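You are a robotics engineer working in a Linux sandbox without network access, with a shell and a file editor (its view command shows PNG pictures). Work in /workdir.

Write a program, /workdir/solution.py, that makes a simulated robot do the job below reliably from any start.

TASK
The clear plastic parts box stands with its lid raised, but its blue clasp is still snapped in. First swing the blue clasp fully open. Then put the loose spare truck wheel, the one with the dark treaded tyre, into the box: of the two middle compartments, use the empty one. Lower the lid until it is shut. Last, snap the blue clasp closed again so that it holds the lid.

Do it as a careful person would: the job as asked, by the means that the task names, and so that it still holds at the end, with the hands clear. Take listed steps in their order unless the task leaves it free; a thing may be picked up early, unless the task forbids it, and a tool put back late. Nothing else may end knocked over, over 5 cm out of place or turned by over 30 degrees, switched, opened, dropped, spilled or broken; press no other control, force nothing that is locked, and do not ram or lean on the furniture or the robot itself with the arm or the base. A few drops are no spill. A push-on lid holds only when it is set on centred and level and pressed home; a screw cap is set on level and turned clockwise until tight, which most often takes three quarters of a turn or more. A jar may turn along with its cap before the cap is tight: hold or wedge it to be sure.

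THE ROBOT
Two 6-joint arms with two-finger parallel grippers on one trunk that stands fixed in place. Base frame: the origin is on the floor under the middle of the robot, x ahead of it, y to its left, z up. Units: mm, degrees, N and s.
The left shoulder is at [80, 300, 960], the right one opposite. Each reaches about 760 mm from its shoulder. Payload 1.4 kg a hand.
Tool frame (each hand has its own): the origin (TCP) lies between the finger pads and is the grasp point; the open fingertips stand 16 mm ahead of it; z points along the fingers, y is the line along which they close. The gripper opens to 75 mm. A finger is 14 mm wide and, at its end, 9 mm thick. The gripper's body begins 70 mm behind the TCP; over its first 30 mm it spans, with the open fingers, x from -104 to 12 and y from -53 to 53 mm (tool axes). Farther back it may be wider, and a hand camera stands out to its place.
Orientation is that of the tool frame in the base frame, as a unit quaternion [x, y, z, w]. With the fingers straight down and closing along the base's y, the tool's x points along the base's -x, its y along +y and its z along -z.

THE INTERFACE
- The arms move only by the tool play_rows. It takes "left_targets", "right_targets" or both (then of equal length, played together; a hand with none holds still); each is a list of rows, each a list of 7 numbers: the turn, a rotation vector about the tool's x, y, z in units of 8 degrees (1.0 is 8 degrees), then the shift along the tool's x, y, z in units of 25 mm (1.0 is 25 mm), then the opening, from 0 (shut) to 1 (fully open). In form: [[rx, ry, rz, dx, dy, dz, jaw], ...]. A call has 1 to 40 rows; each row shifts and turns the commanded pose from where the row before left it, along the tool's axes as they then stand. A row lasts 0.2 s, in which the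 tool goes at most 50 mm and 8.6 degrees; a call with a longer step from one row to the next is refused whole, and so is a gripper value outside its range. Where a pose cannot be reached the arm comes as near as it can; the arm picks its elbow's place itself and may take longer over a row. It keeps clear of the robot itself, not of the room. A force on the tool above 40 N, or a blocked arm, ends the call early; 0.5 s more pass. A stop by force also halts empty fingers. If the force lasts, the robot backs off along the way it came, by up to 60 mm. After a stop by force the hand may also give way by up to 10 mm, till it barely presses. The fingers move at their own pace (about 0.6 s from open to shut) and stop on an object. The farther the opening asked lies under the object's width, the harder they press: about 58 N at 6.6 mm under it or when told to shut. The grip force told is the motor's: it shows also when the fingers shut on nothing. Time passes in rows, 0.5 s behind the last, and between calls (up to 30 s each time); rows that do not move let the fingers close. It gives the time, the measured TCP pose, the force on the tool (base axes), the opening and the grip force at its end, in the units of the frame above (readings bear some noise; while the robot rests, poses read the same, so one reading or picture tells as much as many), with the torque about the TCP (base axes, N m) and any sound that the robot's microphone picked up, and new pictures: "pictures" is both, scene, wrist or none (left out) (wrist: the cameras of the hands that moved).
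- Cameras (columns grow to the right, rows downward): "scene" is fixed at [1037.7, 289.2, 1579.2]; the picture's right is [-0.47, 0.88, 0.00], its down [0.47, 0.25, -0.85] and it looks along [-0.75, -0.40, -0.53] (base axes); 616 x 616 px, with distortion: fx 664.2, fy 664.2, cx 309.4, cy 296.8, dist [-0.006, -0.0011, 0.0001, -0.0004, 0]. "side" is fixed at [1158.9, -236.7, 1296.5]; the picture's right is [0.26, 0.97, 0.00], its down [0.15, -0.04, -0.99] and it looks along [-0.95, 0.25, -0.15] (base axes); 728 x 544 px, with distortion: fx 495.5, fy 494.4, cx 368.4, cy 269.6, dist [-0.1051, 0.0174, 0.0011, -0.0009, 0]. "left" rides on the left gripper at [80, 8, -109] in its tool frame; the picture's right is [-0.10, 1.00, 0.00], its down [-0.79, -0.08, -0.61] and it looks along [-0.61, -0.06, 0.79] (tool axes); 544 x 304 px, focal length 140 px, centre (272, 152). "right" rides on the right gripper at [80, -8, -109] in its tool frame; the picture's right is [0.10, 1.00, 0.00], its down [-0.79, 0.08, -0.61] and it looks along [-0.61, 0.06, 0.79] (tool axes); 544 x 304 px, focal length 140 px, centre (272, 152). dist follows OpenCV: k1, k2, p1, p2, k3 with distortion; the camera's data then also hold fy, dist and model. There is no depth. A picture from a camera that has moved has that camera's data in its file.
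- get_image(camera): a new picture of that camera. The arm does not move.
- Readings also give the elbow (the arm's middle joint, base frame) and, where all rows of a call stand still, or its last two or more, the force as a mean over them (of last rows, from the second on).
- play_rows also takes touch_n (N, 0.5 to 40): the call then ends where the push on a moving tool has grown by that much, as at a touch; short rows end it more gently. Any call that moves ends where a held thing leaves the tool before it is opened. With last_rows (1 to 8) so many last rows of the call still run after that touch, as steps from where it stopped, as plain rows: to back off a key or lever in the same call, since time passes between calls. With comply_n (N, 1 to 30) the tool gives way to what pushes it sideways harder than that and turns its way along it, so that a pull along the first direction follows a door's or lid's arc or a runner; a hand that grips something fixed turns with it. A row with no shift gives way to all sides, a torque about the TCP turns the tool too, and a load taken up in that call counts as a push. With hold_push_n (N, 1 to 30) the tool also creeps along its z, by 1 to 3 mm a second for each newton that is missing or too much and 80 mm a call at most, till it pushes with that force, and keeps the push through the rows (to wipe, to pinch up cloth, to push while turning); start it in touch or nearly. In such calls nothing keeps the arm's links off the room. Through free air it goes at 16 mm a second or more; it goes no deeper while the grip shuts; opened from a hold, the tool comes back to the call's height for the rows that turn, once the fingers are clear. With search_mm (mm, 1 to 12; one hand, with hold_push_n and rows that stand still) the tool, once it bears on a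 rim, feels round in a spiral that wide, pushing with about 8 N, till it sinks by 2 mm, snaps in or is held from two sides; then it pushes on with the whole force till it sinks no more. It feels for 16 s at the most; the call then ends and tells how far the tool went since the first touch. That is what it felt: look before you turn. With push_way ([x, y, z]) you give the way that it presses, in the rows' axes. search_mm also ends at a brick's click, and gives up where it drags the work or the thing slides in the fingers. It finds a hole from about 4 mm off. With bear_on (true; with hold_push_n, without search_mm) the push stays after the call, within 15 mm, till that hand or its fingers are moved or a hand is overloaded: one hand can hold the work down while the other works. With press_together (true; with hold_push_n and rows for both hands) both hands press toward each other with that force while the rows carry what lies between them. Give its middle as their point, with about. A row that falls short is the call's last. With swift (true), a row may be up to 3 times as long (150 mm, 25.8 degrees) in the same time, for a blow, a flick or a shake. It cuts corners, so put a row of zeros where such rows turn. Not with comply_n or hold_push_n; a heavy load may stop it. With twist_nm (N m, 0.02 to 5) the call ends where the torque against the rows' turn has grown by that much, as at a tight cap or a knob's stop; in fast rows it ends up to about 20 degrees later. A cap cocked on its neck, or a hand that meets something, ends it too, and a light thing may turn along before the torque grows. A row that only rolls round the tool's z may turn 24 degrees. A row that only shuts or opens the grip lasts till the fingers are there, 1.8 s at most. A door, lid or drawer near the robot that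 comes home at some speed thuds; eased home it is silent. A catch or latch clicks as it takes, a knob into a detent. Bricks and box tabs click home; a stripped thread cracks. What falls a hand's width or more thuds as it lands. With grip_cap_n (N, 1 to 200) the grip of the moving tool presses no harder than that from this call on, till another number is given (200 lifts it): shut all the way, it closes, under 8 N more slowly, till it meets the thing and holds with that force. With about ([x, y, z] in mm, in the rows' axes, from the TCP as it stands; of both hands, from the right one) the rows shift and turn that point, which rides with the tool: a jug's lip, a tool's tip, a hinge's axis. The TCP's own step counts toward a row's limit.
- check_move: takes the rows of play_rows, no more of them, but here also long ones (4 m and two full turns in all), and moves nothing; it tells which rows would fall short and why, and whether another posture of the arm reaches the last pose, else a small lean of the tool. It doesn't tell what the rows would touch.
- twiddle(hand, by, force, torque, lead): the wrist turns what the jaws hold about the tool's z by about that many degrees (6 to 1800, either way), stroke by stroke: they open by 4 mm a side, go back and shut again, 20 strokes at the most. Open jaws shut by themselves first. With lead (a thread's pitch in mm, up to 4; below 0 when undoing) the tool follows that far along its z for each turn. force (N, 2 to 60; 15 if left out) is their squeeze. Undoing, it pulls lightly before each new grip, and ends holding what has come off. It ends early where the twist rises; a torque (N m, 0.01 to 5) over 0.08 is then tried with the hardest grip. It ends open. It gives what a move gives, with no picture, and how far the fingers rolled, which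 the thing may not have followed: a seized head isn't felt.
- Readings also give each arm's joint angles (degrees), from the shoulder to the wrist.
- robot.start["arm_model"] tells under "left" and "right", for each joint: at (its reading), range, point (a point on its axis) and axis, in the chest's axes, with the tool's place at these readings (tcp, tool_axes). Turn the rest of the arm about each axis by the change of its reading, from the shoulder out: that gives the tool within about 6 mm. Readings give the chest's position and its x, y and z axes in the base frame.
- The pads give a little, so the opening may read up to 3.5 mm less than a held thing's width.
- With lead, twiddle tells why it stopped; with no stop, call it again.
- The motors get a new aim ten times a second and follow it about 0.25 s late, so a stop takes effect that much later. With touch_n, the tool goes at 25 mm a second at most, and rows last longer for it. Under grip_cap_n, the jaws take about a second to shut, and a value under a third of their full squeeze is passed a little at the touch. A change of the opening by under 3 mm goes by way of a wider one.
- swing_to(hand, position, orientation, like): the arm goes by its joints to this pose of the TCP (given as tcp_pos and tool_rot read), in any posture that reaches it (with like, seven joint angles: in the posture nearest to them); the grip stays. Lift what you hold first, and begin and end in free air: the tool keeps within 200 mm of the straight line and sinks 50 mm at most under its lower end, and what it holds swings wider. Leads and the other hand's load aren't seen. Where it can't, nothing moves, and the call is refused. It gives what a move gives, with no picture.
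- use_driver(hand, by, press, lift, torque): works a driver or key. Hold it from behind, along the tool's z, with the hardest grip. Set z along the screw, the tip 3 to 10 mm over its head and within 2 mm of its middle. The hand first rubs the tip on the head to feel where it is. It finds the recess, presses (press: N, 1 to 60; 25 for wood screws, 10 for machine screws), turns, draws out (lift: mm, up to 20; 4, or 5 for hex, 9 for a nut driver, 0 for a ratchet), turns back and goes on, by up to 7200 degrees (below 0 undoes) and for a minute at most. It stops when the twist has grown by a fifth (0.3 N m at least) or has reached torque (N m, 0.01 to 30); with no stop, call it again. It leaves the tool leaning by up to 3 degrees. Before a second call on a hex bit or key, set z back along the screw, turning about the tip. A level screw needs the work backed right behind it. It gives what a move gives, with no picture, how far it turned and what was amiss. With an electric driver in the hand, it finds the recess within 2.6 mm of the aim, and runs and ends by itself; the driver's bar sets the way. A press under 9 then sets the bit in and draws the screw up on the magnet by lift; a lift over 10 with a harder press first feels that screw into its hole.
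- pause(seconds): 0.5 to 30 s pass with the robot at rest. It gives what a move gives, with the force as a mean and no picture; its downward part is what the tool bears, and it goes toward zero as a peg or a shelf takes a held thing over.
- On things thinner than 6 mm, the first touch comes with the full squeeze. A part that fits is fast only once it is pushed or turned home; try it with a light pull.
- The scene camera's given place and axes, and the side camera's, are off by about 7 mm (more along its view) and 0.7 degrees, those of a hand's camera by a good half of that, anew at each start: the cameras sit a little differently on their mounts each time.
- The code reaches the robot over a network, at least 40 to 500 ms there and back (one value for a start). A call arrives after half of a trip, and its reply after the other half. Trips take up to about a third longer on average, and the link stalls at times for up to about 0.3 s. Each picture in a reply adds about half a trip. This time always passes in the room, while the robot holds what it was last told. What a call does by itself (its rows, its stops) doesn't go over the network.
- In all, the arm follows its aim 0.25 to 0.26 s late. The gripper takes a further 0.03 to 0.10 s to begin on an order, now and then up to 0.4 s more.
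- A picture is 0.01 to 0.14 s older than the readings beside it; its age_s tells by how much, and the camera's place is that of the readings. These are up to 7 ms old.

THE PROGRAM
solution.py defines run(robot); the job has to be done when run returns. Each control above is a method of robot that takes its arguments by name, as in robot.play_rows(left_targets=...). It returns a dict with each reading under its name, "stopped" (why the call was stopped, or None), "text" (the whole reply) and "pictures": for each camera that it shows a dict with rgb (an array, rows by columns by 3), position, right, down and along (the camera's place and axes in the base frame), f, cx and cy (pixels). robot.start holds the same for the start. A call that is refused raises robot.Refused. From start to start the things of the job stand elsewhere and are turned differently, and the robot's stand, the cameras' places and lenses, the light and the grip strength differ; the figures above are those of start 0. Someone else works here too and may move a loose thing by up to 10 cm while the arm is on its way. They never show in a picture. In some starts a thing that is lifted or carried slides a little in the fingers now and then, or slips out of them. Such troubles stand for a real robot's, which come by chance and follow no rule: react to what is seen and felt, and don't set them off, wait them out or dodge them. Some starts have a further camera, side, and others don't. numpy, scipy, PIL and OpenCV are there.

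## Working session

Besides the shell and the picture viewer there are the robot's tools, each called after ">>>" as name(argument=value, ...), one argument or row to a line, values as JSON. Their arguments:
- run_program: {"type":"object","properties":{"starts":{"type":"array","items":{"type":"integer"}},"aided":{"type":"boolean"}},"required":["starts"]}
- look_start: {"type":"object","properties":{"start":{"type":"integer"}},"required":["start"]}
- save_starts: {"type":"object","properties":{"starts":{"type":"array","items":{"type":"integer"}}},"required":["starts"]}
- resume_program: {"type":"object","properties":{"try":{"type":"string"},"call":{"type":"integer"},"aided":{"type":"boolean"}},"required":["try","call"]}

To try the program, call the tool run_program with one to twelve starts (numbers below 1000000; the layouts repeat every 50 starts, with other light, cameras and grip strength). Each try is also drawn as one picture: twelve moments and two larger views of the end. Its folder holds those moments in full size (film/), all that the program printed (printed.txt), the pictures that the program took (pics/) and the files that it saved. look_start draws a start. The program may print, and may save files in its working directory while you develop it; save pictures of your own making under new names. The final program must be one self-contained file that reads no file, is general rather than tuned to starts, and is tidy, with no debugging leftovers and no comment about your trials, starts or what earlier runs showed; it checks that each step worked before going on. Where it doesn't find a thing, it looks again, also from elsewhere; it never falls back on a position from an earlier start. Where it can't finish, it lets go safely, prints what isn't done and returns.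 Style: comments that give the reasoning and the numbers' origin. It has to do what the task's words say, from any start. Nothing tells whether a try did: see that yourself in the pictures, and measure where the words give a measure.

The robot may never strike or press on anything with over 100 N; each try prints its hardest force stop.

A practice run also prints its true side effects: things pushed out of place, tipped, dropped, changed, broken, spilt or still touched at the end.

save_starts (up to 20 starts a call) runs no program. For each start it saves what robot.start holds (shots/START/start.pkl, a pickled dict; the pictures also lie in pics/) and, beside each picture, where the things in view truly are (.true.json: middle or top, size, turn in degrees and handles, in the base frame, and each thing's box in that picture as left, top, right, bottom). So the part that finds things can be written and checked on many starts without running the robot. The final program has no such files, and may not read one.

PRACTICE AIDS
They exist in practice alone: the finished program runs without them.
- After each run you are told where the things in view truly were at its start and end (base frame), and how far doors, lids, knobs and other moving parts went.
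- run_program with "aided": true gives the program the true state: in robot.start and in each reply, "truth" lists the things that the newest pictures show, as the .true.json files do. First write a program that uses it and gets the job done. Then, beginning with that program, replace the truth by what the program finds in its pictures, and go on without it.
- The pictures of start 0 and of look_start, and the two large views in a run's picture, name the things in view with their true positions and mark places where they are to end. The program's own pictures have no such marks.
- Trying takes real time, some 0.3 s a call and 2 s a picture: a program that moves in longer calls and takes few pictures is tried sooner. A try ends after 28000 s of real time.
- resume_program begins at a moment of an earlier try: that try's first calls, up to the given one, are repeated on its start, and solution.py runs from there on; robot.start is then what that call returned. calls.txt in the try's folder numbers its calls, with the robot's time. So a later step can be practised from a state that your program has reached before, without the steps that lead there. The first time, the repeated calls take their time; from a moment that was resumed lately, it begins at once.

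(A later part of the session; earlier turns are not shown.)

```bash
cd /workdir; cat dev/p1_geom.py dev/p2_view.py dev/p3_fing.py
```

```text
"""Open the parts box's clasp, stow the spare wheel, lower the lid, snap the clasp shut.

Units are mm and degrees. Poses are 4x4 matrices.

Box frame: origin on the bench under the middle of the box, u along the box
from the hinge to the clasp, v across it toward the clasp's side, z up.

The arms' readings are several mm and degrees off, more than a 22 mm clasp
allows. So each hand finds its own true pose by fitting the box's wireframe
in its camera, and every fine move is a correction of what that fit shows.
"""
from contextlib import suppress

import cv2
import numpy as np
from scipy.ndimage import map_coordinates
from scipy.optimize import least_squares
from scipy.spatial.transform import Rotation

# The box is 285 x 180 x 36 mm. These are the middle lines of its 2.4 mm rims.
RIM_U, RIM_V, RIM_Z, FOOT_Z = 141.3, 88.8, 35.0, 1.1
DIVIDER_U, DIVIDER_Z = 47.5, 34.3
FLOOR_Z = 3.5
HINGE = np.array([-144.0, 0.0, 37.0])
LID_LENGTH = 286.5
# The two middle compartments: their middles on the floor, and their inner size.
COMPARTMENTS = np.array([(0, 44.4, FLOOR_Z), (0, -44.4, FLOOR_Z)])
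COMPARTMENT_SIZE = np.array([92.6, 86.4])
# The clasp is 22 mm wide and swings out by 70 degrees. Its parts, as ranges of
# u and z about its pivot when it is shut: the plate, the hook and the foot.
PIVOT = np.array([146.7, 50.0, 22.0])
CLASP_WIDTH, CLASP_OPEN = 22.0, 70.0
CLASP_PARTS = [((5.8, 8.8), (-3, 22)), ((1.8, 8.8), (19, 22)), ((-2, 8.8), (-3, 3))]
# The wheel is 61 mm across and 27 mm thick.
WHEEL_RADIUS, WHEEL_HALF = 30.5, 13.5

rng = np.random.default_rng(0)


class Failed(Exception):
    """A step could not be brought about."""


# ---------------------------------------------------------------- geometry

def pose(position=(0, 0, 0), rotation=np.eye(3)):
    T = np.eye(4)
    T[:3, :3], T[:3, 3] = rotation, position
    return T


def turn(axis, degrees):
    return Rotation.from_euler(axis, degrees, degrees=True).as_matrix()


def inv(T):
    return pose(-T[:3, :3].T @ T[:3, 3], T[:3, :3].T)


def apply(T, points):
    """Points moved by one pose, or by each of a stack of poses."""
    points = np.asarray(points, float)
    if T.ndim == 2:
        return points @ T[:3, :3].T + T[:3, 3]
    return points @ T[:, :3, :3].transpose(0, 2, 1) + T[:, None, :3, 3]


def motion(steps):
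    """Poses from rows of [shift, rotation vector]."""
    steps = np.asarray(steps, float)
    T = np.zeros(steps.shape[:-1] + (4, 4))
    T[..., :3, :3] = Rotation.from_rotvec(steps[..., 3:], degrees=True).as_matrix()
    T[..., :3, 3], T[..., 3, 3] = steps[..., :3], 1
    return T


def step_of(T):
    return np.r_[T[:3, 3], Rotation.from_matrix(T[:3, :3]).as_rotvec(degrees=True)]


def unit(vectors):
    return vectors / np.maximum(np.linalg.norm(vectors, axis=-1, keepdims=True), 1e-9)


def heading(vector):
    return np.degrees(np.arctan2(vector[1], vector[0]))


def wrap(degrees):
    return (degrees + 180) % 360 - 180


def ramp(values, low, high):
    return np.clip((values - low) / (high - low), 0, 1)


def grid(*axes):
    return np.stack(np.meshgrid(*axes, indexing='ij'), -1).reshape(-1, len(axes))


def batched(rate, items):
    """rate(items), 500 at a time to keep the arrays small."""
    return np.concatenate([rate(items[first:first + 500]) for first in range(0, len(items), 500)])


def circle(angles):
    return np.stack([np.cos(angles), np.sin(angles), 0 * angles], -1)


class Wires:
    """Straight edges, sampled as points that each stand for a short stretch."""

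    def __init__(self, edges, spacing=12.0):
        self.edges = np.array(edges, float)
        points, stretches = [], []
        for a, b in self.edges:
            n = max(2, int(np.linalg.norm(b - a) / spacing))
            points.append(a + (b - a) * (np.arange(n)[:, None] + 0.5) / n)
            stretches.append(np.tile((b - a) / n, (n, 1)))
        self.points, self.stretches = np.vstack(points), np.vstack(stretches)


def tray_edges():
    U, V = RIM_U, RIM_V
    edges = [[(-U, 0, DIVIDER_Z), (U, 0, DIVIDER_Z)]]
    edges += [[(u, -V, DIVIDER_Z), (u, V, DIVIDER_Z)] for u in (-DIVIDER_U, DIVIDER_U)]
    for z in (FOOT_Z, RIM_Z):
        edges += [[(u, -V, z), (u, V, z)] for u in (-U, U)]
        edges += [[(-U, v, z), (U, v, z)] for v in (-V, V)]
    return edges


def lid_pose(angle):
    """The lid's frame: origin on the hinge, x along the lid, z out of its top."""
    return pose(HINGE, turn('y', -angle))


def clasp_pose(angle):
    return pose(PIVOT, turn('y', angle))


def lid_edges(angle):
    V, L = RIM_V, LID_LENGTH
    corners = apply(lid_pose(angle), [(20, V, 0), (L, V, 0), (L, -V, 0), (20, -V, 0)])
    return [corners[i:i + 2] for i in range(3)]


TRAY = Wires(tray_edges())
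# Rings on the tyre's hull; its shoulders are rounded off by 3 mm.
TYRE = np.vstack([circle(np.radians(np.arange(0, 360, 5.0))) * radius + (0, 0, side * z)
                  for radius, z in ((WHEEL_RADIUS, 9), (WHEEL_RADIUS - 3, WHEEL_HALF)) for side in (-1, 1)])


# ------------------------------------------------------------------ vision

def rim_lines(rgb):
    """An image in which the box's rims are bright lines, and where they can be.

    The rims are bluish and all behind them is warm or grey, so blue minus red
    shows them evenly, whether lit, glinting or overexposed. They are never
    dark, as the fingertips are.
    """
    grey = cv2.GaussianBlur(rgb.mean(2), (0, 0), 0.7)
    return cv2.GaussianBlur(rgb[..., 2] - rgb[..., 0], (0, 0), 0.6), grey > 0.33 * np.percentile(grey, 90)


def outline_lines(rgb):
    """An image in which the outlines of dark things are bright lines, scaled like the rims."""
    grey = cv2.GaussianBlur(rgb.mean(2), (0, 0), 0.6)
    grey *= 200 / np.percentile(grey, 90)
    dark = cv2.erode(grey, np.ones((5, 5))) < 90
    return np.hypot(*np.gradient(grey)) * dark / 5, dark


def profiles(image, pixels, normals, across, half):
    """An image's values along the normal through each pixel, averaged over `half` pixels to either side."""
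    spots = (pixels[:, None, None] + normals[:, None, None] * across[:, None, None]
             + (normals[:, ::-1] * (1, -1))[:, None, None] * np.arange(-half, half + 1)[:, None])
    return map_coordinates(image, [spots[..., 1], spots[..., 0]], order=1, mode='nearest').mean(2)


class View:
    """One picture with its camera, and the search for known edges in it."""

    DIRECTIONS = 12

    def __init__(self, picture, lines=rim_lines):
        self.rgb = picture['rgb'].astype(np.float32)
        self.height, self.width = self.rgb.shape[:2]
        axes = np.array([picture['right'], picture['down'], picture['along']]).T
        self.pose = pose(picture['position'], Rotation.from_matrix(axes).as_matrix())
        self.f = np.array([picture['f'], picture.get('fy', picture['f'])])
        self.centre = np.array([picture['cx'], picture['cy']])
        self.dist = np.array(picture.get('dist', np.zeros(5)), float)
        self.lines, self.valid = lines(self.rgb)
        self._ridges = {}

    def project(self, points):
        """Pixels of points given in the camera's frame; far outside if behind it."""
        depth = points[..., 2:]
        xy = np.where(depth > 10, points[..., :2] / np.maximum(depth, 10), 1e3)
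        if self.dist.any():
            k1, k2, p1, p2, k3 = self.dist
            x, y = xy[..., 0], xy[..., 1]
            r = np.minimum(x * x + y * y, 1.5)
            g = 1 + r * (k1 + r * (k2 + r * k3))
            xy = np.stack([x * g + 2 * p1 * x * y + p2 * (r + 2 * x * x),
                           y * g + p1 * (r + 2 * y * y) + 2 * p2 * x * y], -1)
        return xy * self.f + self.centre

    def ray(self, pixel):
        """The unit ray through a pixel, in the camera's frame."""
        ray = np.r_[(np.asarray(pixel, float) - self.centre) / self.f, 1.0]
        for _ in range(5):
            ray[:2] += (pixel - self.project(ray * 100)) / self.f
        return unit(ray)

    def inside(self, pixels, margin=3):
        return ((pixels >= margin) & (pixels < (self.width - margin, self.height - margin))).all(-1)

    def sample(self, image, points):
        """An image's values at points given in the camera's frame; 0 outside it."""
        pixels = self.project(points)
        return map_coordinates(image, [pixels[..., 1], pixels[..., 0]], order=1)

    def tints(self):
        """Log ratios of green and blue to red, and brightness, with the bright, neutral bench as 0, 0, 1."""
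        rgb = cv2.GaussianBlur(self.rgb, (0, 0), 0.7)
        grey = rgb.mean(2)
        # The added 8 levels keep the grain of near-black pixels from passing for colour.
        ratios = np.log((rgb[..., 1:] + 8) / (rgb[..., :1] + 8))
        ratios -= np.median(ratios[grey > np.median(grey)], 0)
        return ratios[..., 0], ratios[..., 1], grey / np.percentile(grey, 90)

    def ridges(self, blur):
        """Per line direction: how much each pixel looks like a rim (0 to 255)."""
        if not self._ridges:
            along, maps = np.arange(-4, 4.1, 0.5), []
            for angle in np.arange(self.DIRECTIONS) * np.pi / self.DIRECTIONS:
                t = np.array([np.cos(angle), np.sin(angle)])
                lines = []
                for side in (0, -3, 3):
                    xy = 8 + along[:, None] * t + side * np.array([-t[1], t[0]])
                    tent = np.maximum(0, 1 - abs(np.arange(17) - xy[:, :, None]))
                    kernel = np.float32(tent[:, 1].T @ tent[:, 0] / len(along))
                    lines.append(cv2.filter2D(self.lines, -1, kernel))
                # Rims stand 4 to 20 levels above both sides; the grain is about 1.
                maps.append(np.uint8(255 * self.valid * ramp(lines[0] - np.maximum(*lines[1:]), 0.7, 4.2)))
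            self._ridges[0] = np.array(maps)
        if blur not in self._ridges:
            self._ridges[blur] = np.array([cv2.convertScaleAbs(cv2.GaussianBlur(np.float32(m), (0, 0), blur), alpha=blur)
                                           for m in self._ridges[0]])
        return self._ridges[blur]

    def trace(self, T, wires):
        """Where the wires lie in the picture: pixels, and pixel stretches."""
        pixels = self.project(apply(T, wires.points))
        return pixels, self.project(apply(T, wires.points + 0.1 * wires.stretches)) * 10 - pixels * 10

    def support(self, T, wires, blur=0):
        """Pixels of rim found along the wires at pose(s) T, and pixels of wire not hidden."""
        pixels, stretches = self.trace(T, wires)
        length = np.minimum(np.linalg.norm(stretches, axis=-1), 14) * self.inside(pixels)
        way = np.arctan2(stretches[..., 1], stretches[..., 0]) * self.DIRECTIONS / np.pi
        x, y = (np.rint(pixels[..., i].clip(0, n - 1)).astype(int)
                for i, n in enumerate((self.width, self.height)))
        found = self.ridges(blur)[np.rint(way).astype(int) % self.DIRECTIONS, y, x]
        return (found * length).sum(-1) / 255, (length * self.valid[y, x]).sum(-1)

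    def worth(self, T, wires, blur):
        """The support for pose(s) T beyond that of chance lines, which cover up to 15% of any wire."""
        found, length = self.support(T, wires, blur)
        return found - 0.15 * length

    def rim_points(self, T, wires, reach):
        """The nearest rim across each wire point: indices, pixels, normals and weights."""
        pixels, stretches = self.trace(T, wires)
        index = np.flatnonzero(self.inside(pixels, 5))
        pixels, stretches = pixels[index], stretches[index]
        normal = unit(stretches)[:, ::-1] * (-1, 1)
        across = np.arange(-reach - 2.5, reach + 2.6, 0.5)
        profile = profiles(self.lines, pixels, normal, across, 3)
        left, middle, right, across = profile[:, :-10], profile[:, 5:-5], profile[:, 10:], across[5:-5]
        bump, clear = middle - (left + right) / 2, middle - np.maximum(left, right)
        best = np.argmax(np.minimum(bump, 4 + 0.3 * bump) * (clear > 0.5) * np.exp(-0.5 * (across / reach) ** 2), 1)
        rows, k = np.arange(len(index)), best.clip(1, len(across) - 2)
        a, b, c = (bump[rows, k + d] for d in (-1, 0, 1))
        offset = across[k] + 0.5 * np.clip(0.5 * (a - c) / np.minimum(a - 2 * b + c, -1e-3), -1, 1)
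        good = (clear[rows, k] > 1.5) & (k == best)
        weight = np.sqrt(np.minimum(np.linalg.norm(stretches, axis=1), 7) / 7)
        return index[good], (pixels + normal * offset[:, None])[good], normal[good], weight[good]

    def polish(self, place, spread, start, wires, reaches):
        """Least squares on the rims. place(x) is the box in the camera; x has the prior 0 +- spread."""
        x, covariance = start.copy(), np.diag(spread ** 2)
        nudges = np.vstack([np.zeros(6), 0.01 * np.eye(6)])
        for reach in reaches:
            index, pixels, normal, weight = self.rim_points(place(x), wires, reach)
            for _ in range(3):
                misses = ((self.project(apply(place(x + nudges), wires.points[index])) - pixels) * normal).sum(-1)
                slope = (misses[1:] - misses[0]).T / 0.01
                # Rim points are good to 0.4 px; far ones are other lines and count little.
                w = (weight / 0.4) ** 2 / (1 + (misses[0] / (0.22 * reach)) ** 2)
                covariance = np.linalg.inv(slope.T * w @ slope + np.diag(spread ** -2.0))
                x -= covariance @ (slope.T * w @ misses[0] + x / spread ** 2)
        return x, covariance

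    def fit(self, place, spread, wires):
        """The best x for place(x): a coarse-to-fine search over the prior, then a polish."""
        spread = np.asarray(spread, float)
        coarse = Wires(wires.edges, 24.0)

        def worth(x, wires, blur):
            return self.worth(place(x), wires, blur) - 4 * ((x / spread) ** 2).sum(-1)

        xs = rng.normal(size=(5000, 6)) * spread
        for blur, keep, shake in ((4, 60, 0.3), (2.5, 30, 0.15), (1.5, 6, 0)):
            xs = xs[np.argsort(-batched(lambda x: worth(x, coarse, blur), xs))[:keep]]
            if shake:
                xs = np.vstack([xs, np.repeat(xs, 40, 0) + rng.normal(size=(40 * keep, 6)) * spread * shake])
        fits = [self.polish(place, spread, x, wires, (5, 4, 3, 2, 2)) for x in [np.zeros(6), *xs]]
        x, covariance = max(fits, key=lambda fit: worth(fit[0], wires, 0))
        found, length = self.support(place(x), wires)
        return x, covariance, found, found / max(length, 1)


# The outline of the left hand's fingers as its camera sees them, as chains of
# tool-frame points with the jaws shut (triangulated from pictures at several
# openings). The right hand is its mirror image.
FINGER_OUTLINES = {
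    -1: [[(6.9, -2.7, 13.4), (3.9, -9.3, -8.0), (7.8, -23.9, -54.4), (6.8, -24.9, -62.0), (-16.6, -19.4, -65.6)],
         [(-3.5, 0.9, 14.8), (-55.2, -2.8, -40.1)]],
    +1: [[(7.1, 3.1, 13.4), (6.1, 8.2, -10.9), (10.8, 20.6, -52.7), (5.6, 24.5, -59.2)],
         [(-4.8, -0.1, 14.5), (-44.3, 2.3, -29.8)], [(7.4, -29.9, -64.2), (5.3, 4.1, -62.7)]]}


def finger_wires(side, opening):
    mirror = (1, 1 if side == 'left' else -1, 1)
    edges = []
    for sign, chains in FINGER_OUTLINES.items():
        for chain in chains:
            chain = (np.array(chain) + (0, sign * opening / 2, 0)) * mirror
            edges += list(zip(chain[:-1], chain[1:]))
    return Wires(edges, 4.0)
```

```bash
cd /workdir; cat dev/p5_find.py
```

```text
def search_box(view):
    """The box's pose in the camera and the share of its rims that show, with no guess to start from.

    Each teal patch may be the clasp. Behind it the box is tried at all headings
    and at all bench heights that the arms could work on.
    """
    green, blue, _ = view.tints()
    # The clasp's log ratios are 0.3 to 0.8 in green and 0.5 to 1.1 in blue; pure blue things have less green.
    teal = (green > 0.25) & (blue > 0.38) & (green > 0.4 * blue + 0.04)
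    count, _, stats, centres = cv2.connectedComponentsWithStats(np.uint8(teal))
    coarse, tries = Wires(tray_edges(), 24.0), []
    for patch in range(1, count):
        ray = view.pose[:3, :3] @ view.ray(centres[patch])
        for height in np.arange(780, 1000, 12):
            distance = (height - view.pose[2, 3]) / min(ray[2], -0.01)
            place = view.pose[:3, 3] + ray * distance
            # The clasp shows 100 to 700 square mm, and lies within the arms' reach.
            area = stats[patch, cv2.CC_STAT_AREA] * (distance / view.f[0]) ** 2
            if distance > 0 and 40 < area < 1500 and 200 < place[0] < 800 and abs(place[1]) < 600:
                turns = motion([(*place, 0, 0, yaw) for yaw in np.arange(0, 360, 2.0)])
                tries.append(inv(view.pose) @ turns @ pose(-PIVOT - (6, 0, 10)))
    if not tries:
        return np.eye(4), 0.0
    tries = np.vstack(tries)
    best = tries[np.argmax(batched(lambda poses: view.worth(poses, coarse, 2.5), tries))]
    x, _, found, share = view.fit(lambda x: best @ motion(x), (6, 6, 8, 1, 1, 1.5), TRAY)
    return best @ motion(x), share * (found > 200)


def lid_angle(sights, low=2.5, high=105):
    """The lid's angle from pairs of a view and the box in it, and the pixels of edge that speak for it.

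    A shut lid's edges are one with the rims, so the search starts above that.
    """
    angles = np.arange(max(low, 2.5), high, 0.5)
    lids = np.array([lid_pose(angle) @ inv(lid_pose(0)) for angle in angles])
    found, length = np.sum([view.support(box @ lids, Wires(lid_edges(0)), 1) for view, box in sights], 0)
    # Chance lines cover up to a tenth of any wire.
    best = np.argmax(found - 0.1 * length)
    return angles[best], found[best] - 0.1 * length[best]


def clasp_angle(view, box, expected):
    """The angle at which the clasp's outline best fits the bluish pixels, and how well (up to 1)."""
    zoom, size = 4, 200
    corner = view.project(apply(box, PIVOT + (10, 0, 8))) - size / zoom / 2
    bluish = np.float32(ramp(view.tints()[1], 0.05, 0.35))
    seen = cv2.warpAffine(bluish, np.c_[np.eye(2), -corner] * zoom, (size, size))
    angles = np.arange(0, CLASP_OPEN + 1, 2)
    outlines = np.zeros((len(angles), size, size), np.float32)
    for angle, outline in zip(angles, outlines):
        for us, zs in CLASP_PARTS:
            corners = apply(box @ clasp_pose(angle), grid(us, (-CLASP_WIDTH / 2, CLASP_WIDTH / 2), zs))
            pixels = np.int32(np.rint((view.project(corners) - corner) * zoom))
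            cv2.fillConvexPoly(outline, cv2.convexHull(pixels), 1)
    swept = cv2.dilate(outlines.max(0), np.ones((5 * zoom + 1, 5 * zoom + 1)))

    def edges(image):
        # Only edges near the clasp's way count, since blue things may lie behind it.
        return (image - cv2.GaussianBlur(image, (0, 0), 3 * zoom)) * swept

    # The box's fit is good to half a pixel, so the outline may shift by that much.
    scores = np.array([cv2.matchTemplate(edges(seen), edges(cv2.GaussianBlur(outline, (0, 0), zoom))[2:-2, 2:-2],
                                         cv2.TM_CCORR_NORMED).max() for outline in outlines])
    # A clear picture favours the true angle by 0.25 or more; only a doubtful one yields to what is expected.
    best = np.argmax(scores + 0.12 * (abs(angles - expected) <= 10))
    return angles[best], scores[best]


def clutter(view, box, middle):
    """How much small, dark detail a compartment's floor shows; glints and shadows are broad or bright."""
    points = middle + grid(np.arange(-34, 35), np.arange(-31, 32), [4])
    floor = view.sample(view.tints()[2], apply(box, points)).reshape(69, 63)
    dents = cv2.morphologyEx(floor, cv2.MORPH_BLACKHAT, np.ones((15, 15))) / np.maximum(floor.mean(), 0.1)
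    return np.percentile(cv2.morphologyEx(dents, cv2.MORPH_OPEN, np.ones((3, 3))), 98)


def search_wheel(view, camera, places):
    """At which of the `places` the wheel's middle is, if it lies flat, and a score up to 1.

    `camera` is the camera's pose in the frame of the places. The wheel shows
    a grey-blue face on a dark tread, with the bright bench all round it.
    """
    green, blue, grey = view.tints()
    face = ramp(blue, 0.08, 0.2) * ramp(blue, 0.85, 0.65) * ramp(green, 0.42, 0.3) * ramp(grey, 0.12, 0.22)
    solid = np.maximum(ramp(blue, 0.12, 0.26), ramp(grey, 0.65, 0.35))
    angles = np.radians(np.arange(7.5, 360, 15))
    # The outline is the upper shoulder on the far side and the lower one on the near side.
    heights = -np.sign(np.cos(angles))[:, None] * (0, 0, WHEEL_HALF - 2)

    def rate(places, band):
        toward = camera[:3, 3] - places
        ring = circle(np.arctan2(toward[:, 1], toward[:, 0])[:, None] + angles)

        def mean(image, points):
            return view.sample(image, apply(inv(camera), places[:, None] + points)).mean(1)

        top = mean(face, ring * np.resize((8, 16, 22), 24)[:, None] + (0, 0, WHEEL_HALF))
        inner = mean(solid, ring * (WHEEL_RADIUS - band) + heights)
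        outer = mean(1 - solid, ring * (WHEEL_RADIUS + band) + heights)
        return top * inner * outer, inner + outer + 0.3 * top

    best = places[np.argmax(batched(lambda some: rate(some, 8)[0], places))]
    near = best + grid(np.arange(-9, 10), np.arange(-9, 10), [0])
    best = near[np.argmax(sum(rate(near, band)[1] for band in (1.5, 3, 5)))]
    return best, rate(best[None], 6)[0][0]


def fit_wheel(sights, guess, spread):
    """The wheel's pose, and the share of its outline that shows, from pairs of a view and the guess's frame in it.

    The outline's size gives the distance to 2 mm, whatever the arm's error.
    Red is the colour in which both tread and face are darkest against the bench.
    """
    reds = [cv2.GaussianBlur(view.rgb[..., 0], (0, 0), 0.7) for view, _ in sights]
    reds = [red / np.percentile(red, 90) for red in reds]
    normals = circle(np.radians(np.arange(0, 360, 7.5)))[:, :2]
    x, spread = np.zeros(6), np.array(spread, float)

    def outlines(x):
        hulls = [view.project(apply(frame @ guess @ motion(x), TYRE)) for view, frame in sights]
        return np.array([pixels[np.argmax(pixels @ normals.T, 0)] for pixels in hulls])

    def misses(x):
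        return ((outlines(x) - edge) * normals).sum(-1)[found]

    for reach in (7, 4, 2.5, 2):
        across = np.arange(-reach - 2, reach + 2.1, 0.25)
        profile = np.array([profiles(red, outline, normals, across, 2) for red, outline in zip(reds, outlines(x))])
        # An edge rises within 2 px, from dark to bright. The black fingers hide the outline.
        inside, outside = profile[..., :-16], profile[..., 16:]
        rise = (profile[..., 12:-4] - profile[..., 4:-12]) * (inside < 0.7 * outside) * (outside > 0.35)
        best = rise.argmax(-1)
        found = (rise.max(-1) > 0.08) & (best > 0) & (best < rise.shape[-1] - 1)
        edge = outlines(x) + normals * across[8:-8][best, None]
        x = least_squares(lambda x: np.r_[misses(x) / 0.7, x / spread], x, loss='soft_l1', x_scale=spread).x
    return guess @ motion(x), (abs(misses(x)) < 1).sum() / found.size


def fit_fallen_wheel(sights, place):
    """The pose of a wheel near a place in the box frame, where it may lie on other things or lean any way.

    One outline leaves open whether it leans toward the camera or away; several do not.
    """
    steps = np.arange(-60, 61, 4)
    places = grid(place[0] + steps, place[1] + steps, [25])
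    # Its middle is where the cameras' rays to it come closest.
    weights, pull = 0.01 * np.eye(3), 0.01 * np.array([*place[:2], 25])
    for view, box in sights:
        seen, score = search_wheel(view, inv(box), places)
        ray = unit(seen - inv(box)[:3, 3])
        across = score ** 2 * (np.eye(3) - np.outer(ray, ray))
        weights, pull = weights + across, pull + across @ seen
    middle = np.linalg.solve(weights, pull)
    tilts = [np.zeros(3), *35 * circle(np.radians(np.arange(0, 360, 45)))]
    fits = [fit_wheel(sights, motion([*middle, *tilt]), (10, 10, 10, 20, 20, 0.1)) for tilt in tilts]
    return max(fits, key=lambda fit: fit[1])
```

```bash
cd /workdir; cat dev/p4_arm.py dev/p6_plan.py
```

```text
# -------------------------------------------------------------------- arms

SIDES = ('left', 'right')
OPEN_JAW = 75.0


def hand_axes(yaw, pitch, roll=0.0):
    """Tool axes with the fingers leaning `pitch` from straight down toward `yaw`."""
    return turn('z', yaw) @ turn('y', 180 - pitch) @ turn('z', roll)


def between(a, b, shift, spin):
    """Poses on the straight way from a to b, at most `shift` mm and `spin` degrees apart."""
    move, rotation = b[:3, 3] - a[:3, 3], step_of(inv(a) @ b)[3:]
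    n = int(np.ceil(max(np.linalg.norm(move) / shift, np.linalg.norm(rotation) / spin, 1e-3)))
    return [pose(a[:3, 3] + move * k / n, a[:3, :3] @ motion(np.r_[0, 0, 0, rotation * k / n])[:3, :3])
            for k in range(1, n + 1)]


def slopes(move):
    """How a pose that is the identity at x = 0 moves with each of six inputs."""
    return np.array([step_of(move(x)) for x in 0.01 * np.eye(6)]).T / 0.01


class Chain:
    """An arm's kinematics, to pick poses and ways that its joints can take."""

    def __init__(self, start, side):
        model = start['arm_model'][side]
        chest = pose(start['chest position'], np.array(start['chest axes']).T)
        self.used = [i for i, axis in enumerate(model['axis']) if any(axis)]
        self.axes = unit(np.array(model['axis'])[self.used] @ chest[:3, :3].T)
        self.points = apply(chest, model['point'])[self.used]
        self.rest = np.array(model['at'])[self.used]
        self.low, self.high = np.array(model['range'])[self.used].T
        self.tool = chest @ pose(model['tcp'], Rotation.from_matrix(np.array(model['tool_axes']).T).as_matrix())
        self.base = self.points[0]
        self.wrist = apply(inv(self.tool), self.points[3])
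        self.span = np.linalg.norm(np.diff(self.points[1:4], axis=0), axis=1).sum()

    def forward(self, joints):
        """The tool's pose, and each joint's axis and place."""
        turns = Rotation.from_rotvec(self.axes * (joints - self.rest)[:, None], degrees=True).as_matrix()
        T, axes, points = np.eye(4), [], []
        for R, axis, point in zip(turns, self.axes, self.points):
            axes.append(T[:3, :3] @ axis)
            points.append(apply(T, point))
            T = T @ pose(point - R @ point, R)
        return T @ self.tool, np.array(axes), np.array(points)

    def solve(self, goal):
        """Joints for a pose, and the degrees left to the nearest limit (below 0: out of reach)."""
        joints = self.rest.copy()
        joints[0] += self.axes[0, 2] * wrap(heading(goal[:3, 3] - self.base) - heading(self.tool[:3, 3] - self.base))
        for _ in range(25):
            T, axes, points = self.forward(joints)
            # A radian counts as 200 mm, the length of the hand.
            miss = np.r_[goal[:3, 3] - T[:3, 3], 200 * np.radians(step_of(goal @ inv(T))[3:])]
            if np.linalg.norm(miss) < 0.1:
                return joints, min((joints - self.low).min(), (self.high - joints).min())
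            J = np.vstack([np.cross(axes, T[:3, 3] - points).T, 200 * axes.T])
            change = np.degrees(np.linalg.solve(J.T @ J + 30 * np.eye(6), J.T @ miss))
            joints = joints + change * min(1, 25 / abs(change).max())
        return joints, -np.linalg.norm(miss)

    def too_far(self, tool):
        """A quick test, good to 20 mm: whether the wrist would lie beyond the upper arm's and forearm's span."""
        return np.linalg.norm(apply(tool, self.wrist) - self.points[1]) > self.span + 20

    def outward(self, tool, distance):
        """A pose moved level, straight away from the shoulder."""
        return pose(distance * unit((tool[:3, 3] - self.base) * (1, 1, 0))) @ tool

    def bent(self, tool):
        """The pose, drawn in if need be. The elbow is straight at 14 degrees, and flops within 12 of that."""
        for _ in range(10):
            if self.solve(tool)[0][2] > 26:
                break
            tool = self.outward(tool, -2)
        return tool


class Belief:
    """The box's pose and the arms' reading errors, kept in a Kalman filter.

    The state is the box's shift and heading in its own frame and, for each arm,
    the offsets of its six joints and a small further motion of the tool.
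    """

    JOINTS = {'left': slice(4, 10), 'right': slice(16, 22)}
    TOOLS = {'left': slice(10, 16), 'right': slice(22, 28)}

    def __init__(self):
        self.box = None
        self.offsets = {side: np.zeros(6) for side in SIDES}
        self.rests = {side: np.eye(4) for side in SIDES}
        # The tool is 2 to 6 degrees off but only some mm, so the wrist's joints are off the most.
        arm = [0.7, 0.7, 0.9, 2.0, 2.0, 2.0] + [3.0] * 3 + [0.7] * 3
        self.covariance = np.diag([0.0] * 4 + 2 * arm) ** 2

    def restart(self, box):
        """Begin anew from a fixed camera's find; 7 mm and 0.7 degrees at a metre make some 15 mm."""
        self.box = pose(box[:3, 3], turn('z', heading(box[:3, 0])))
        self.covariance[:4], self.covariance[:, :4] = 0, 0
        self.covariance[:4, :4] = np.diag([15.0, 15.0, 10.0, 1.5]) ** 2

    @staticmethod
    def slide(shift):
        """The covariance of the box sliding by about `shift` mm, and turning about its far end by as much."""
        return np.diag([shift, shift, 0, shift / 4] + [0] * 24) ** 2

    def doubt(self, shift):
        self.covariance += self.slide(shift)

    def observe(self, arm, view, slides):
        """Fit the box in a hand's picture and learn from it. False if it is not there.

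        `slides` are the distances by which the box may have slid, the likeliest first.
        """
        side, tool = arm.side, self.TOOLS[arm.side]
        # Play and sag change with the posture: by some 3 mm and 0.8 degrees where the joints turn by 50.
        change = min(1 + arm.turned_since_look() / 25, 5)
        self.covariance[tool, tool] += np.diag([change] * 3 + [change / 4] * 3) ** 2
        # H turns a change of the state into the box's motion as the tool sees it.
        in_tool = inv(arm.pose) @ self.box
        H = np.zeros((6, 28))
        H[:, :4] = slopes(lambda x: in_tool @ motion(x) @ inv(in_tool))[:, (0, 1, 2, 5)]
        H[:, self.JOINTS[side]] = -slopes(lambda x: inv(arm.error) @ arm.error_at(arm.joints, x))
        H[:, tool] = -np.eye(6)
        fits, widen = [], 1.3
        for rank, shift in enumerate(slides):
            prior = self.covariance + self.slide(shift)
            if rank:
                # The play in a joint may also have gone over to its other side.
                prior[tool, tool] += np.diag([5.0] * 3 + [1.3] * 3) ** 2
            root = np.linalg.cholesky(H @ prior @ H.T)
            x, left, found, share = view.fit(lambda x: inv(arm.mount) @ motion(x @ root.T) @ in_tool, [widen] * 6, TRAY)
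            # Half or more of the rims show, a little less through the shut lid. A wider search must do better.
            if found > 200 and share > (0.5 if rank else 0.4):
                fits.append((found * 0.93 ** rank - 3 * x @ x, prior, root @ x, root @ left @ root.T / widen ** 2))
        if not fits:
            return False
        _, prior, seen, left = max(fits, key=lambda fit: fit[0])
        expected = H @ prior @ H.T
        gain = prior @ H.T @ np.linalg.inv(expected)
        change = gain @ seen
        self.covariance = prior - gain @ (expected - left) @ gain.T
        self.box = self.box @ pose(change[:3], turn('z', change[3]))
        for name in SIDES:
            self.offsets[name] += change[self.JOINTS[name]]
            self.rests[name] = self.rests[name] @ motion(change[self.TOOLS[name]])
        # What the linear update leaves over goes to this tool, so that the fit holds exactly.
        self.rests[side] = self.rests[side] @ inv(arm.pose) @ self.box @ inv(motion(seen) @ in_tool)
        return True


class Arm:
    """One arm. Goals are true poses in the base frame; the belief turns them into readings."""

    def __init__(self, robot, side, belief):
        self.robot, self.side, self.belief = robot, side, belief
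        self.sign = 1 if side == 'left' else -1
        self.chain = Chain(robot.start, side)
        self.heard = ''
        self.take(robot.start)
        self.aim, self.jaw, self.joints_at_look = self.read.copy(), OPEN_JAW, self.joints
        # The camera sits some 4 mm off its given place in the tool; the empty fingers' outline shows by how much.
        view = View(robot.start['pictures'][side], outline_lines)
        self.given_mount = inv(self.read) @ view.pose
        x, _, _, share = view.fit(lambda x: inv(self.given_mount) @ motion(x), (4, 3, 4, 0.3, 0.3, 0.3),
                                  finger_wires(side, self.opening))
        self.mount = inv(motion(x * (share > 0.5))) @ self.given_mount

    def take(self, reply):
        side = self.side
        self.read = pose(reply[side + '_tcp_pos'], Rotation.from_quat(reply[side + '_tool_rot']).as_matrix())
        self.opening = reply[side + '_gripper_width']
        self.joints = np.array(reply[side + '_joint angles'])[self.chain.used]
        self.heard += str(reply.get('heard') or '')

    def error_at(self, joints, change=0):
        """The motion from the tool's read pose to its true one."""
        true = self.chain.forward(joints + self.belief.offsets[self.side] + change)[0]
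        return inv(self.chain.forward(joints)[0]) @ true @ self.belief.rests[self.side]

    @property
    def error(self):
        return self.error_at(self.joints)

    @property
    def pose(self):
        return self.read @ self.error

    @property
    def camera(self):
        return self.pose @ self.mount

    def solve(self, goal):
        """The joints' readings at a goal, and the degrees left to the nearest limit."""
        joints, margin = self.chain.solve(goal @ inv(self.belief.rests[self.side]))
        return joints - self.belief.offsets[self.side], margin

    def play(self, aims, jaw=None, **options):
        """Send the aim along these poses."""
        self.jaw = self.jaw if jaw is None else jaw
        aims = [self.chain.bent(aim) for aim in aims]
        for first in range(0, len(aims), 40):
            rows = []
            for before, aim in zip([self.aim] + aims[first:], aims[first:first + 40]):
                step = step_of(inv(before) @ aim)
                rows.append([*(step[3:] / 8).tolist(), *(step[:3] / 25).tolist(), self.jaw / OPEN_JAW])
            try:
                reply = self.robot.play_rows(**{self.side + '_targets': rows}, **options)
            except self.robot.Refused as refusal:
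                raise Failed(f'a move was refused ({refusal})') from refusal
            self.take(reply)
            remarks = [reply[key] for key in reply if key.startswith(self.side + ' hand')]
            if reply['stopped'] or remarks:
                # After a stop, or a row that fell short, the robot's aim is where the tool is.
                self.aim = self.read.copy()
                raise Failed(f'the {self.side} arm stopped ({reply["stopped"] or remarks[0]})')
            self.aim = aim

    def steer(self, readings, speed, jaw):
        aims = [self.aim]
        for reading in readings:
            aims += between(aims[-1], reading, speed, min(7.0, speed / 1.5))
        self.play(aims[1:], jaw)

    def reading_at(self, goal):
        return goal @ inv(self.error_at(self.solve(goal)[0]))

    def follow(self, goals, speed=25.0, jaw=None):
        """Straight from goal to goal, `speed` mm a row."""
        self.steer([self.reading_at(goal) for goal in goals], speed, jaw)

    def travel(self, goal, jaw=None):
        """Through free air by the joints, so that no limit is met on the way."""
        start, end = self.chain.solve(self.aim)[0], self.solve(goal)[0]
        n = int(abs(end - start).max() / 3.5) + 2
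        eased = (1 - np.cos(np.linspace(0, np.pi, n + 1)[1:])) / 2
        self.steer([self.chain.forward(start + (end - start) * s)[0] for s in eased], 40.0, jaw)

    def grip(self, jaw, force=200, rows=4):
        self.play([self.aim] * rows, jaw, grip_cap_n=force)

    def nudge(self, shift, speed=8.0):
        """Shift the aim, keeping whatever lead it has over the soft joints."""
        self.play(between(self.aim, pose(shift) @ self.aim, speed, 7.0))

    def settle(self, goal, tolerance=1.0, tries=5, speed=8.0):
        """Work off the few mm by which friction leaves the tool short of a goal."""
        for _ in range(tries):
            miss = goal[:3, 3] - self.pose[:3, 3]
            if np.linalg.norm(miss) < tolerance:
                break
            self.nudge(miss * min(0.9, 8 / np.linalg.norm(miss)), speed)

    def turned_since_look(self):
        before, self.joints_at_look = self.joints_at_look, self.joints
        return np.linalg.norm(self.joints - before)

    def view(self):
        view = View(self.robot.get_image(camera=self.side)['pictures'][self.side])
        # The arm creeps by up to a mm after its last reading; the picture tells where it is now.
        self.read = view.pose @ inv(self.given_mount)
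        return view


# ---------------------------------------------------------------- planning

# In tool axes: the middle of the fingertips, their corner on the side away
# from the camera, and the spot between the pads that meets the tyre.
TIP, TIP_CORNER, GRASP = np.array([(1, 0, 14.0), (-5, 0, 14.5), (1, 0, 10.5)])
CAMERA, CAMERA_RADIUS = np.array([80.0, 0, -109]), 24.0
# The jaws let the wheel go 3 mm a side wider than it is.
RELEASE_JAW = 2 * WHEEL_RADIUS + 6
# Room for 4 mm of error a side, yet narrow enough for a compartment's diagonal.
FALLEN_JAW = 2 * WHEEL_RADIUS + 8
# Free bench in front of the box, as far in from the edge as both arms reach: the wheel's middle, 2 mm up.
RELAYS = np.array([(200, v, WHEEL_HALF + 2) for v in (-85, -70, -55)])
# The wheel's middle while it is carried: its underside is then 26 mm over the rims.
CARRY_Z = 76.0
# The same for a wheel that may be tilted, and the height at which the fingers pass over one on the rims.
FALLEN_Z = 95.0
# Wide enough for the lid to lie loose between the fingers when they dip most.
FORK_JAW = 28.0
# Degrees kept from the joints' limits, since the readings are that much off.
JOINT_MARGIN = 3
# The mm of stretch that an arm is to keep in reserve: enough for all errors if it can be had, else less.
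SPARES = (25, 15, 5)


def holding(point, yaw, pitch, spot=GRASP):
    """The tool's pose that puts a spot of the fingers on a point."""
    return pose(point, hand_axes(yaw, pitch)) @ pose(-spot)


def at_height(tool, z):
    """The pose moved up or down till the spot between the pads is at z."""
    return pose((0, 0, z - apply(tool, GRASP)[2])) @ tool


def hand_points(jaw):
    """The fingers' outer edges and the front of the gripper's body, in tool axes."""
    edges = [[(7, 3, 14.5), (7, 9, -9.5)], [(7, 9, -9.5), (9, 24, -55)], [(-5, 2, 14.5), (-55, 3, -40)]]
    finger = np.vstack([Wires(edges, 5.0).points, np.array(edges)[:, 0]]) + (0, jaw / 2, 0)
    return np.vstack([finger, finger * (1, -1, 1), grid((-104, -45, 12), (-53, 0, 53), (-70, -100))])


def clearance(tools, jaw, lid):
    """For tool poses in the box frame: the least gap from the hand to walls, clasp, lid and bench."""
    points = apply(np.array(tools), np.vstack([hand_points(jaw), CAMERA]))

    def gap(points, low, high):
        return np.linalg.norm(np.maximum(np.maximum(low - points, points - high), 0), axis=-1)

    gaps = [gap(points, np.minimum(*edge) - (1.2, 1.2, 36), np.maximum(*edge) + 1.2)
            for edge in tray_edges() if edge[0][2] > FOOT_Z]
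    gaps.append(gap(points, PIVOT - (4, 11, 8), PIVOT + (24, 11, 22)))
    gaps.append(gap(apply(inv(lid_pose(lid)), points), np.array([0, -90, -2]), (295, 90, 2)))
    gaps = np.minimum(np.min(gaps, 0), points[..., 2] + 1)
    gaps[:, -1] -= CAMERA_RADIUS
    return gaps.min(1)


def release_point(compartment, yaw, pitch, spot, lid):
    """The cost of letting the wheel go into a compartment with the hand held so, and the best point for it.

    Wheel and fingers should both stay 7 mm from the walls, and must stay 5.
    Where that is not to be had low down, the wheel is let go a little higher.
    """
    offsets = grid(np.arange(-10, 11, 2.5), np.arange(-7.5, 8, 2.5), np.arange(4, 23, 3.0))
    points = compartment + offsets + (0, 0, WHEEL_HALF)
    room = (COMPARTMENT_SIZE / 2 - WHEEL_RADIUS - abs(offsets[:, :2])).min(1)
    tools = motion(np.c_[points, 0 * points]) @ holding((0, 0, 0), yaw, pitch, spot)
    gaps = np.minimum(clearance(tools, RELEASE_JAW, lid), room)
    costs = offsets[:, 2] - 4 * np.minimum(gaps, 7) + 100 * (gaps < 5)
    return costs.min(), points[costs.argmin()]


def hand_turns(bearing):
    """All kinds of tool axes that point down or away from an arm's shoulder, and how far each is from the plainest."""
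    angles = grid(np.arange(-45, 46, 15), np.arange(0, 46, 5), np.arange(-90, 91, 10))
    axes = [pose(rotation=hand_axes(bearing + swerve, pitch, roll)) for swerve, pitch, roll in angles]
    return np.array(axes), abs(angles) @ (0.01, 0.03, 0.01)


def fallen_grasps(wheel, bearing, lid):
    """Costs and poses of the grasps across a diameter of a fallen wheel that touch nothing else."""
    turns, costs = hand_turns(bearing)
    # The jaws close within 9 degrees of the wheel's plane.
    square = abs(turns[:, :3, 1] @ wheel[:3, 2]) < 0.15
    grasps = []
    # Between walls the fingers may get only at the upper half of the tread.
    for height in (0, 3, 6, 9):
        tools = pose(apply(wheel, (0, 0, height))) @ turns[square] @ pose(-GRASP)
        gaps = clearance(tools, FALLEN_JAW, lid)
        grasps += zip((costs[square] + 0.4 * height - np.minimum(gaps, 5))[gaps > 0], tools[gaps > 0])
    return grasps


def layings(held, point, bearing, lid):
    """Costs and tool poses for laying down a wheel whose pose in the tool is `held`; let go, it tips flat."""
    turns, costs = hand_turns(bearing)
    tools = turns @ pose(-held[:3, 3])
    tilts = np.arccos(abs(turns[:, 2, :3] @ held[:3, 2]).clip(0, 1))
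    tools[:, :3, 3] += point
    tools[:, 2, 3] += WHEEL_RADIUS * np.sin(tilts) + WHEEL_HALF * (np.cos(tilts) - 1)
    # A wheel 61 by 27 tips back onto its face from up to 66 degrees.
    good = (tilts < np.radians(55)) & (batched(lambda some: clearance(some, OPEN_JAW, lid), tools) > 4)
    return zip((costs + 5 * tilts)[good], tools[good])


def lower_tip_at(point, yaw, slant):
    """The tool's pose with the jaws one above the other, dipping by `slant`, and the lower one's tip at a point."""
    return pose(point, hand_axes(yaw, 90 - slant, -90)) @ pose((0, -FORK_JAW / 2, -15))


def fork(angle):
    """The tool's pose, in the box frame, with the lid's side edge lying on the lower finger.

    At the top the fingers lie flat along the lid, which the wrist reaches best,
    and their tips are 24 mm in from the edge. Lower down they dip toward the
    box by up to 40 degrees, to keep the hand off the bench, and are 17 mm in.
    """
    slant = np.interp(angle, (18, 50, 80), (40, 15, 0))
    depth = np.interp(angle, (18, 50), (17, 24))
    tip = (255, 90 - depth, -1.2 - depth * np.tan(np.radians(slant)))
    return lid_pose(angle) @ lower_tip_at(tip, np.interp(angle, (35, 75), (-90, -105)), slant)


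def wedge(depth, height):
    """The end of the fork's way: the lower tip `depth` mm in from the side wall and `height` over the rim."""
    return lower_tip_at((111, 90 - depth, 36 + height), -90, 40)
```

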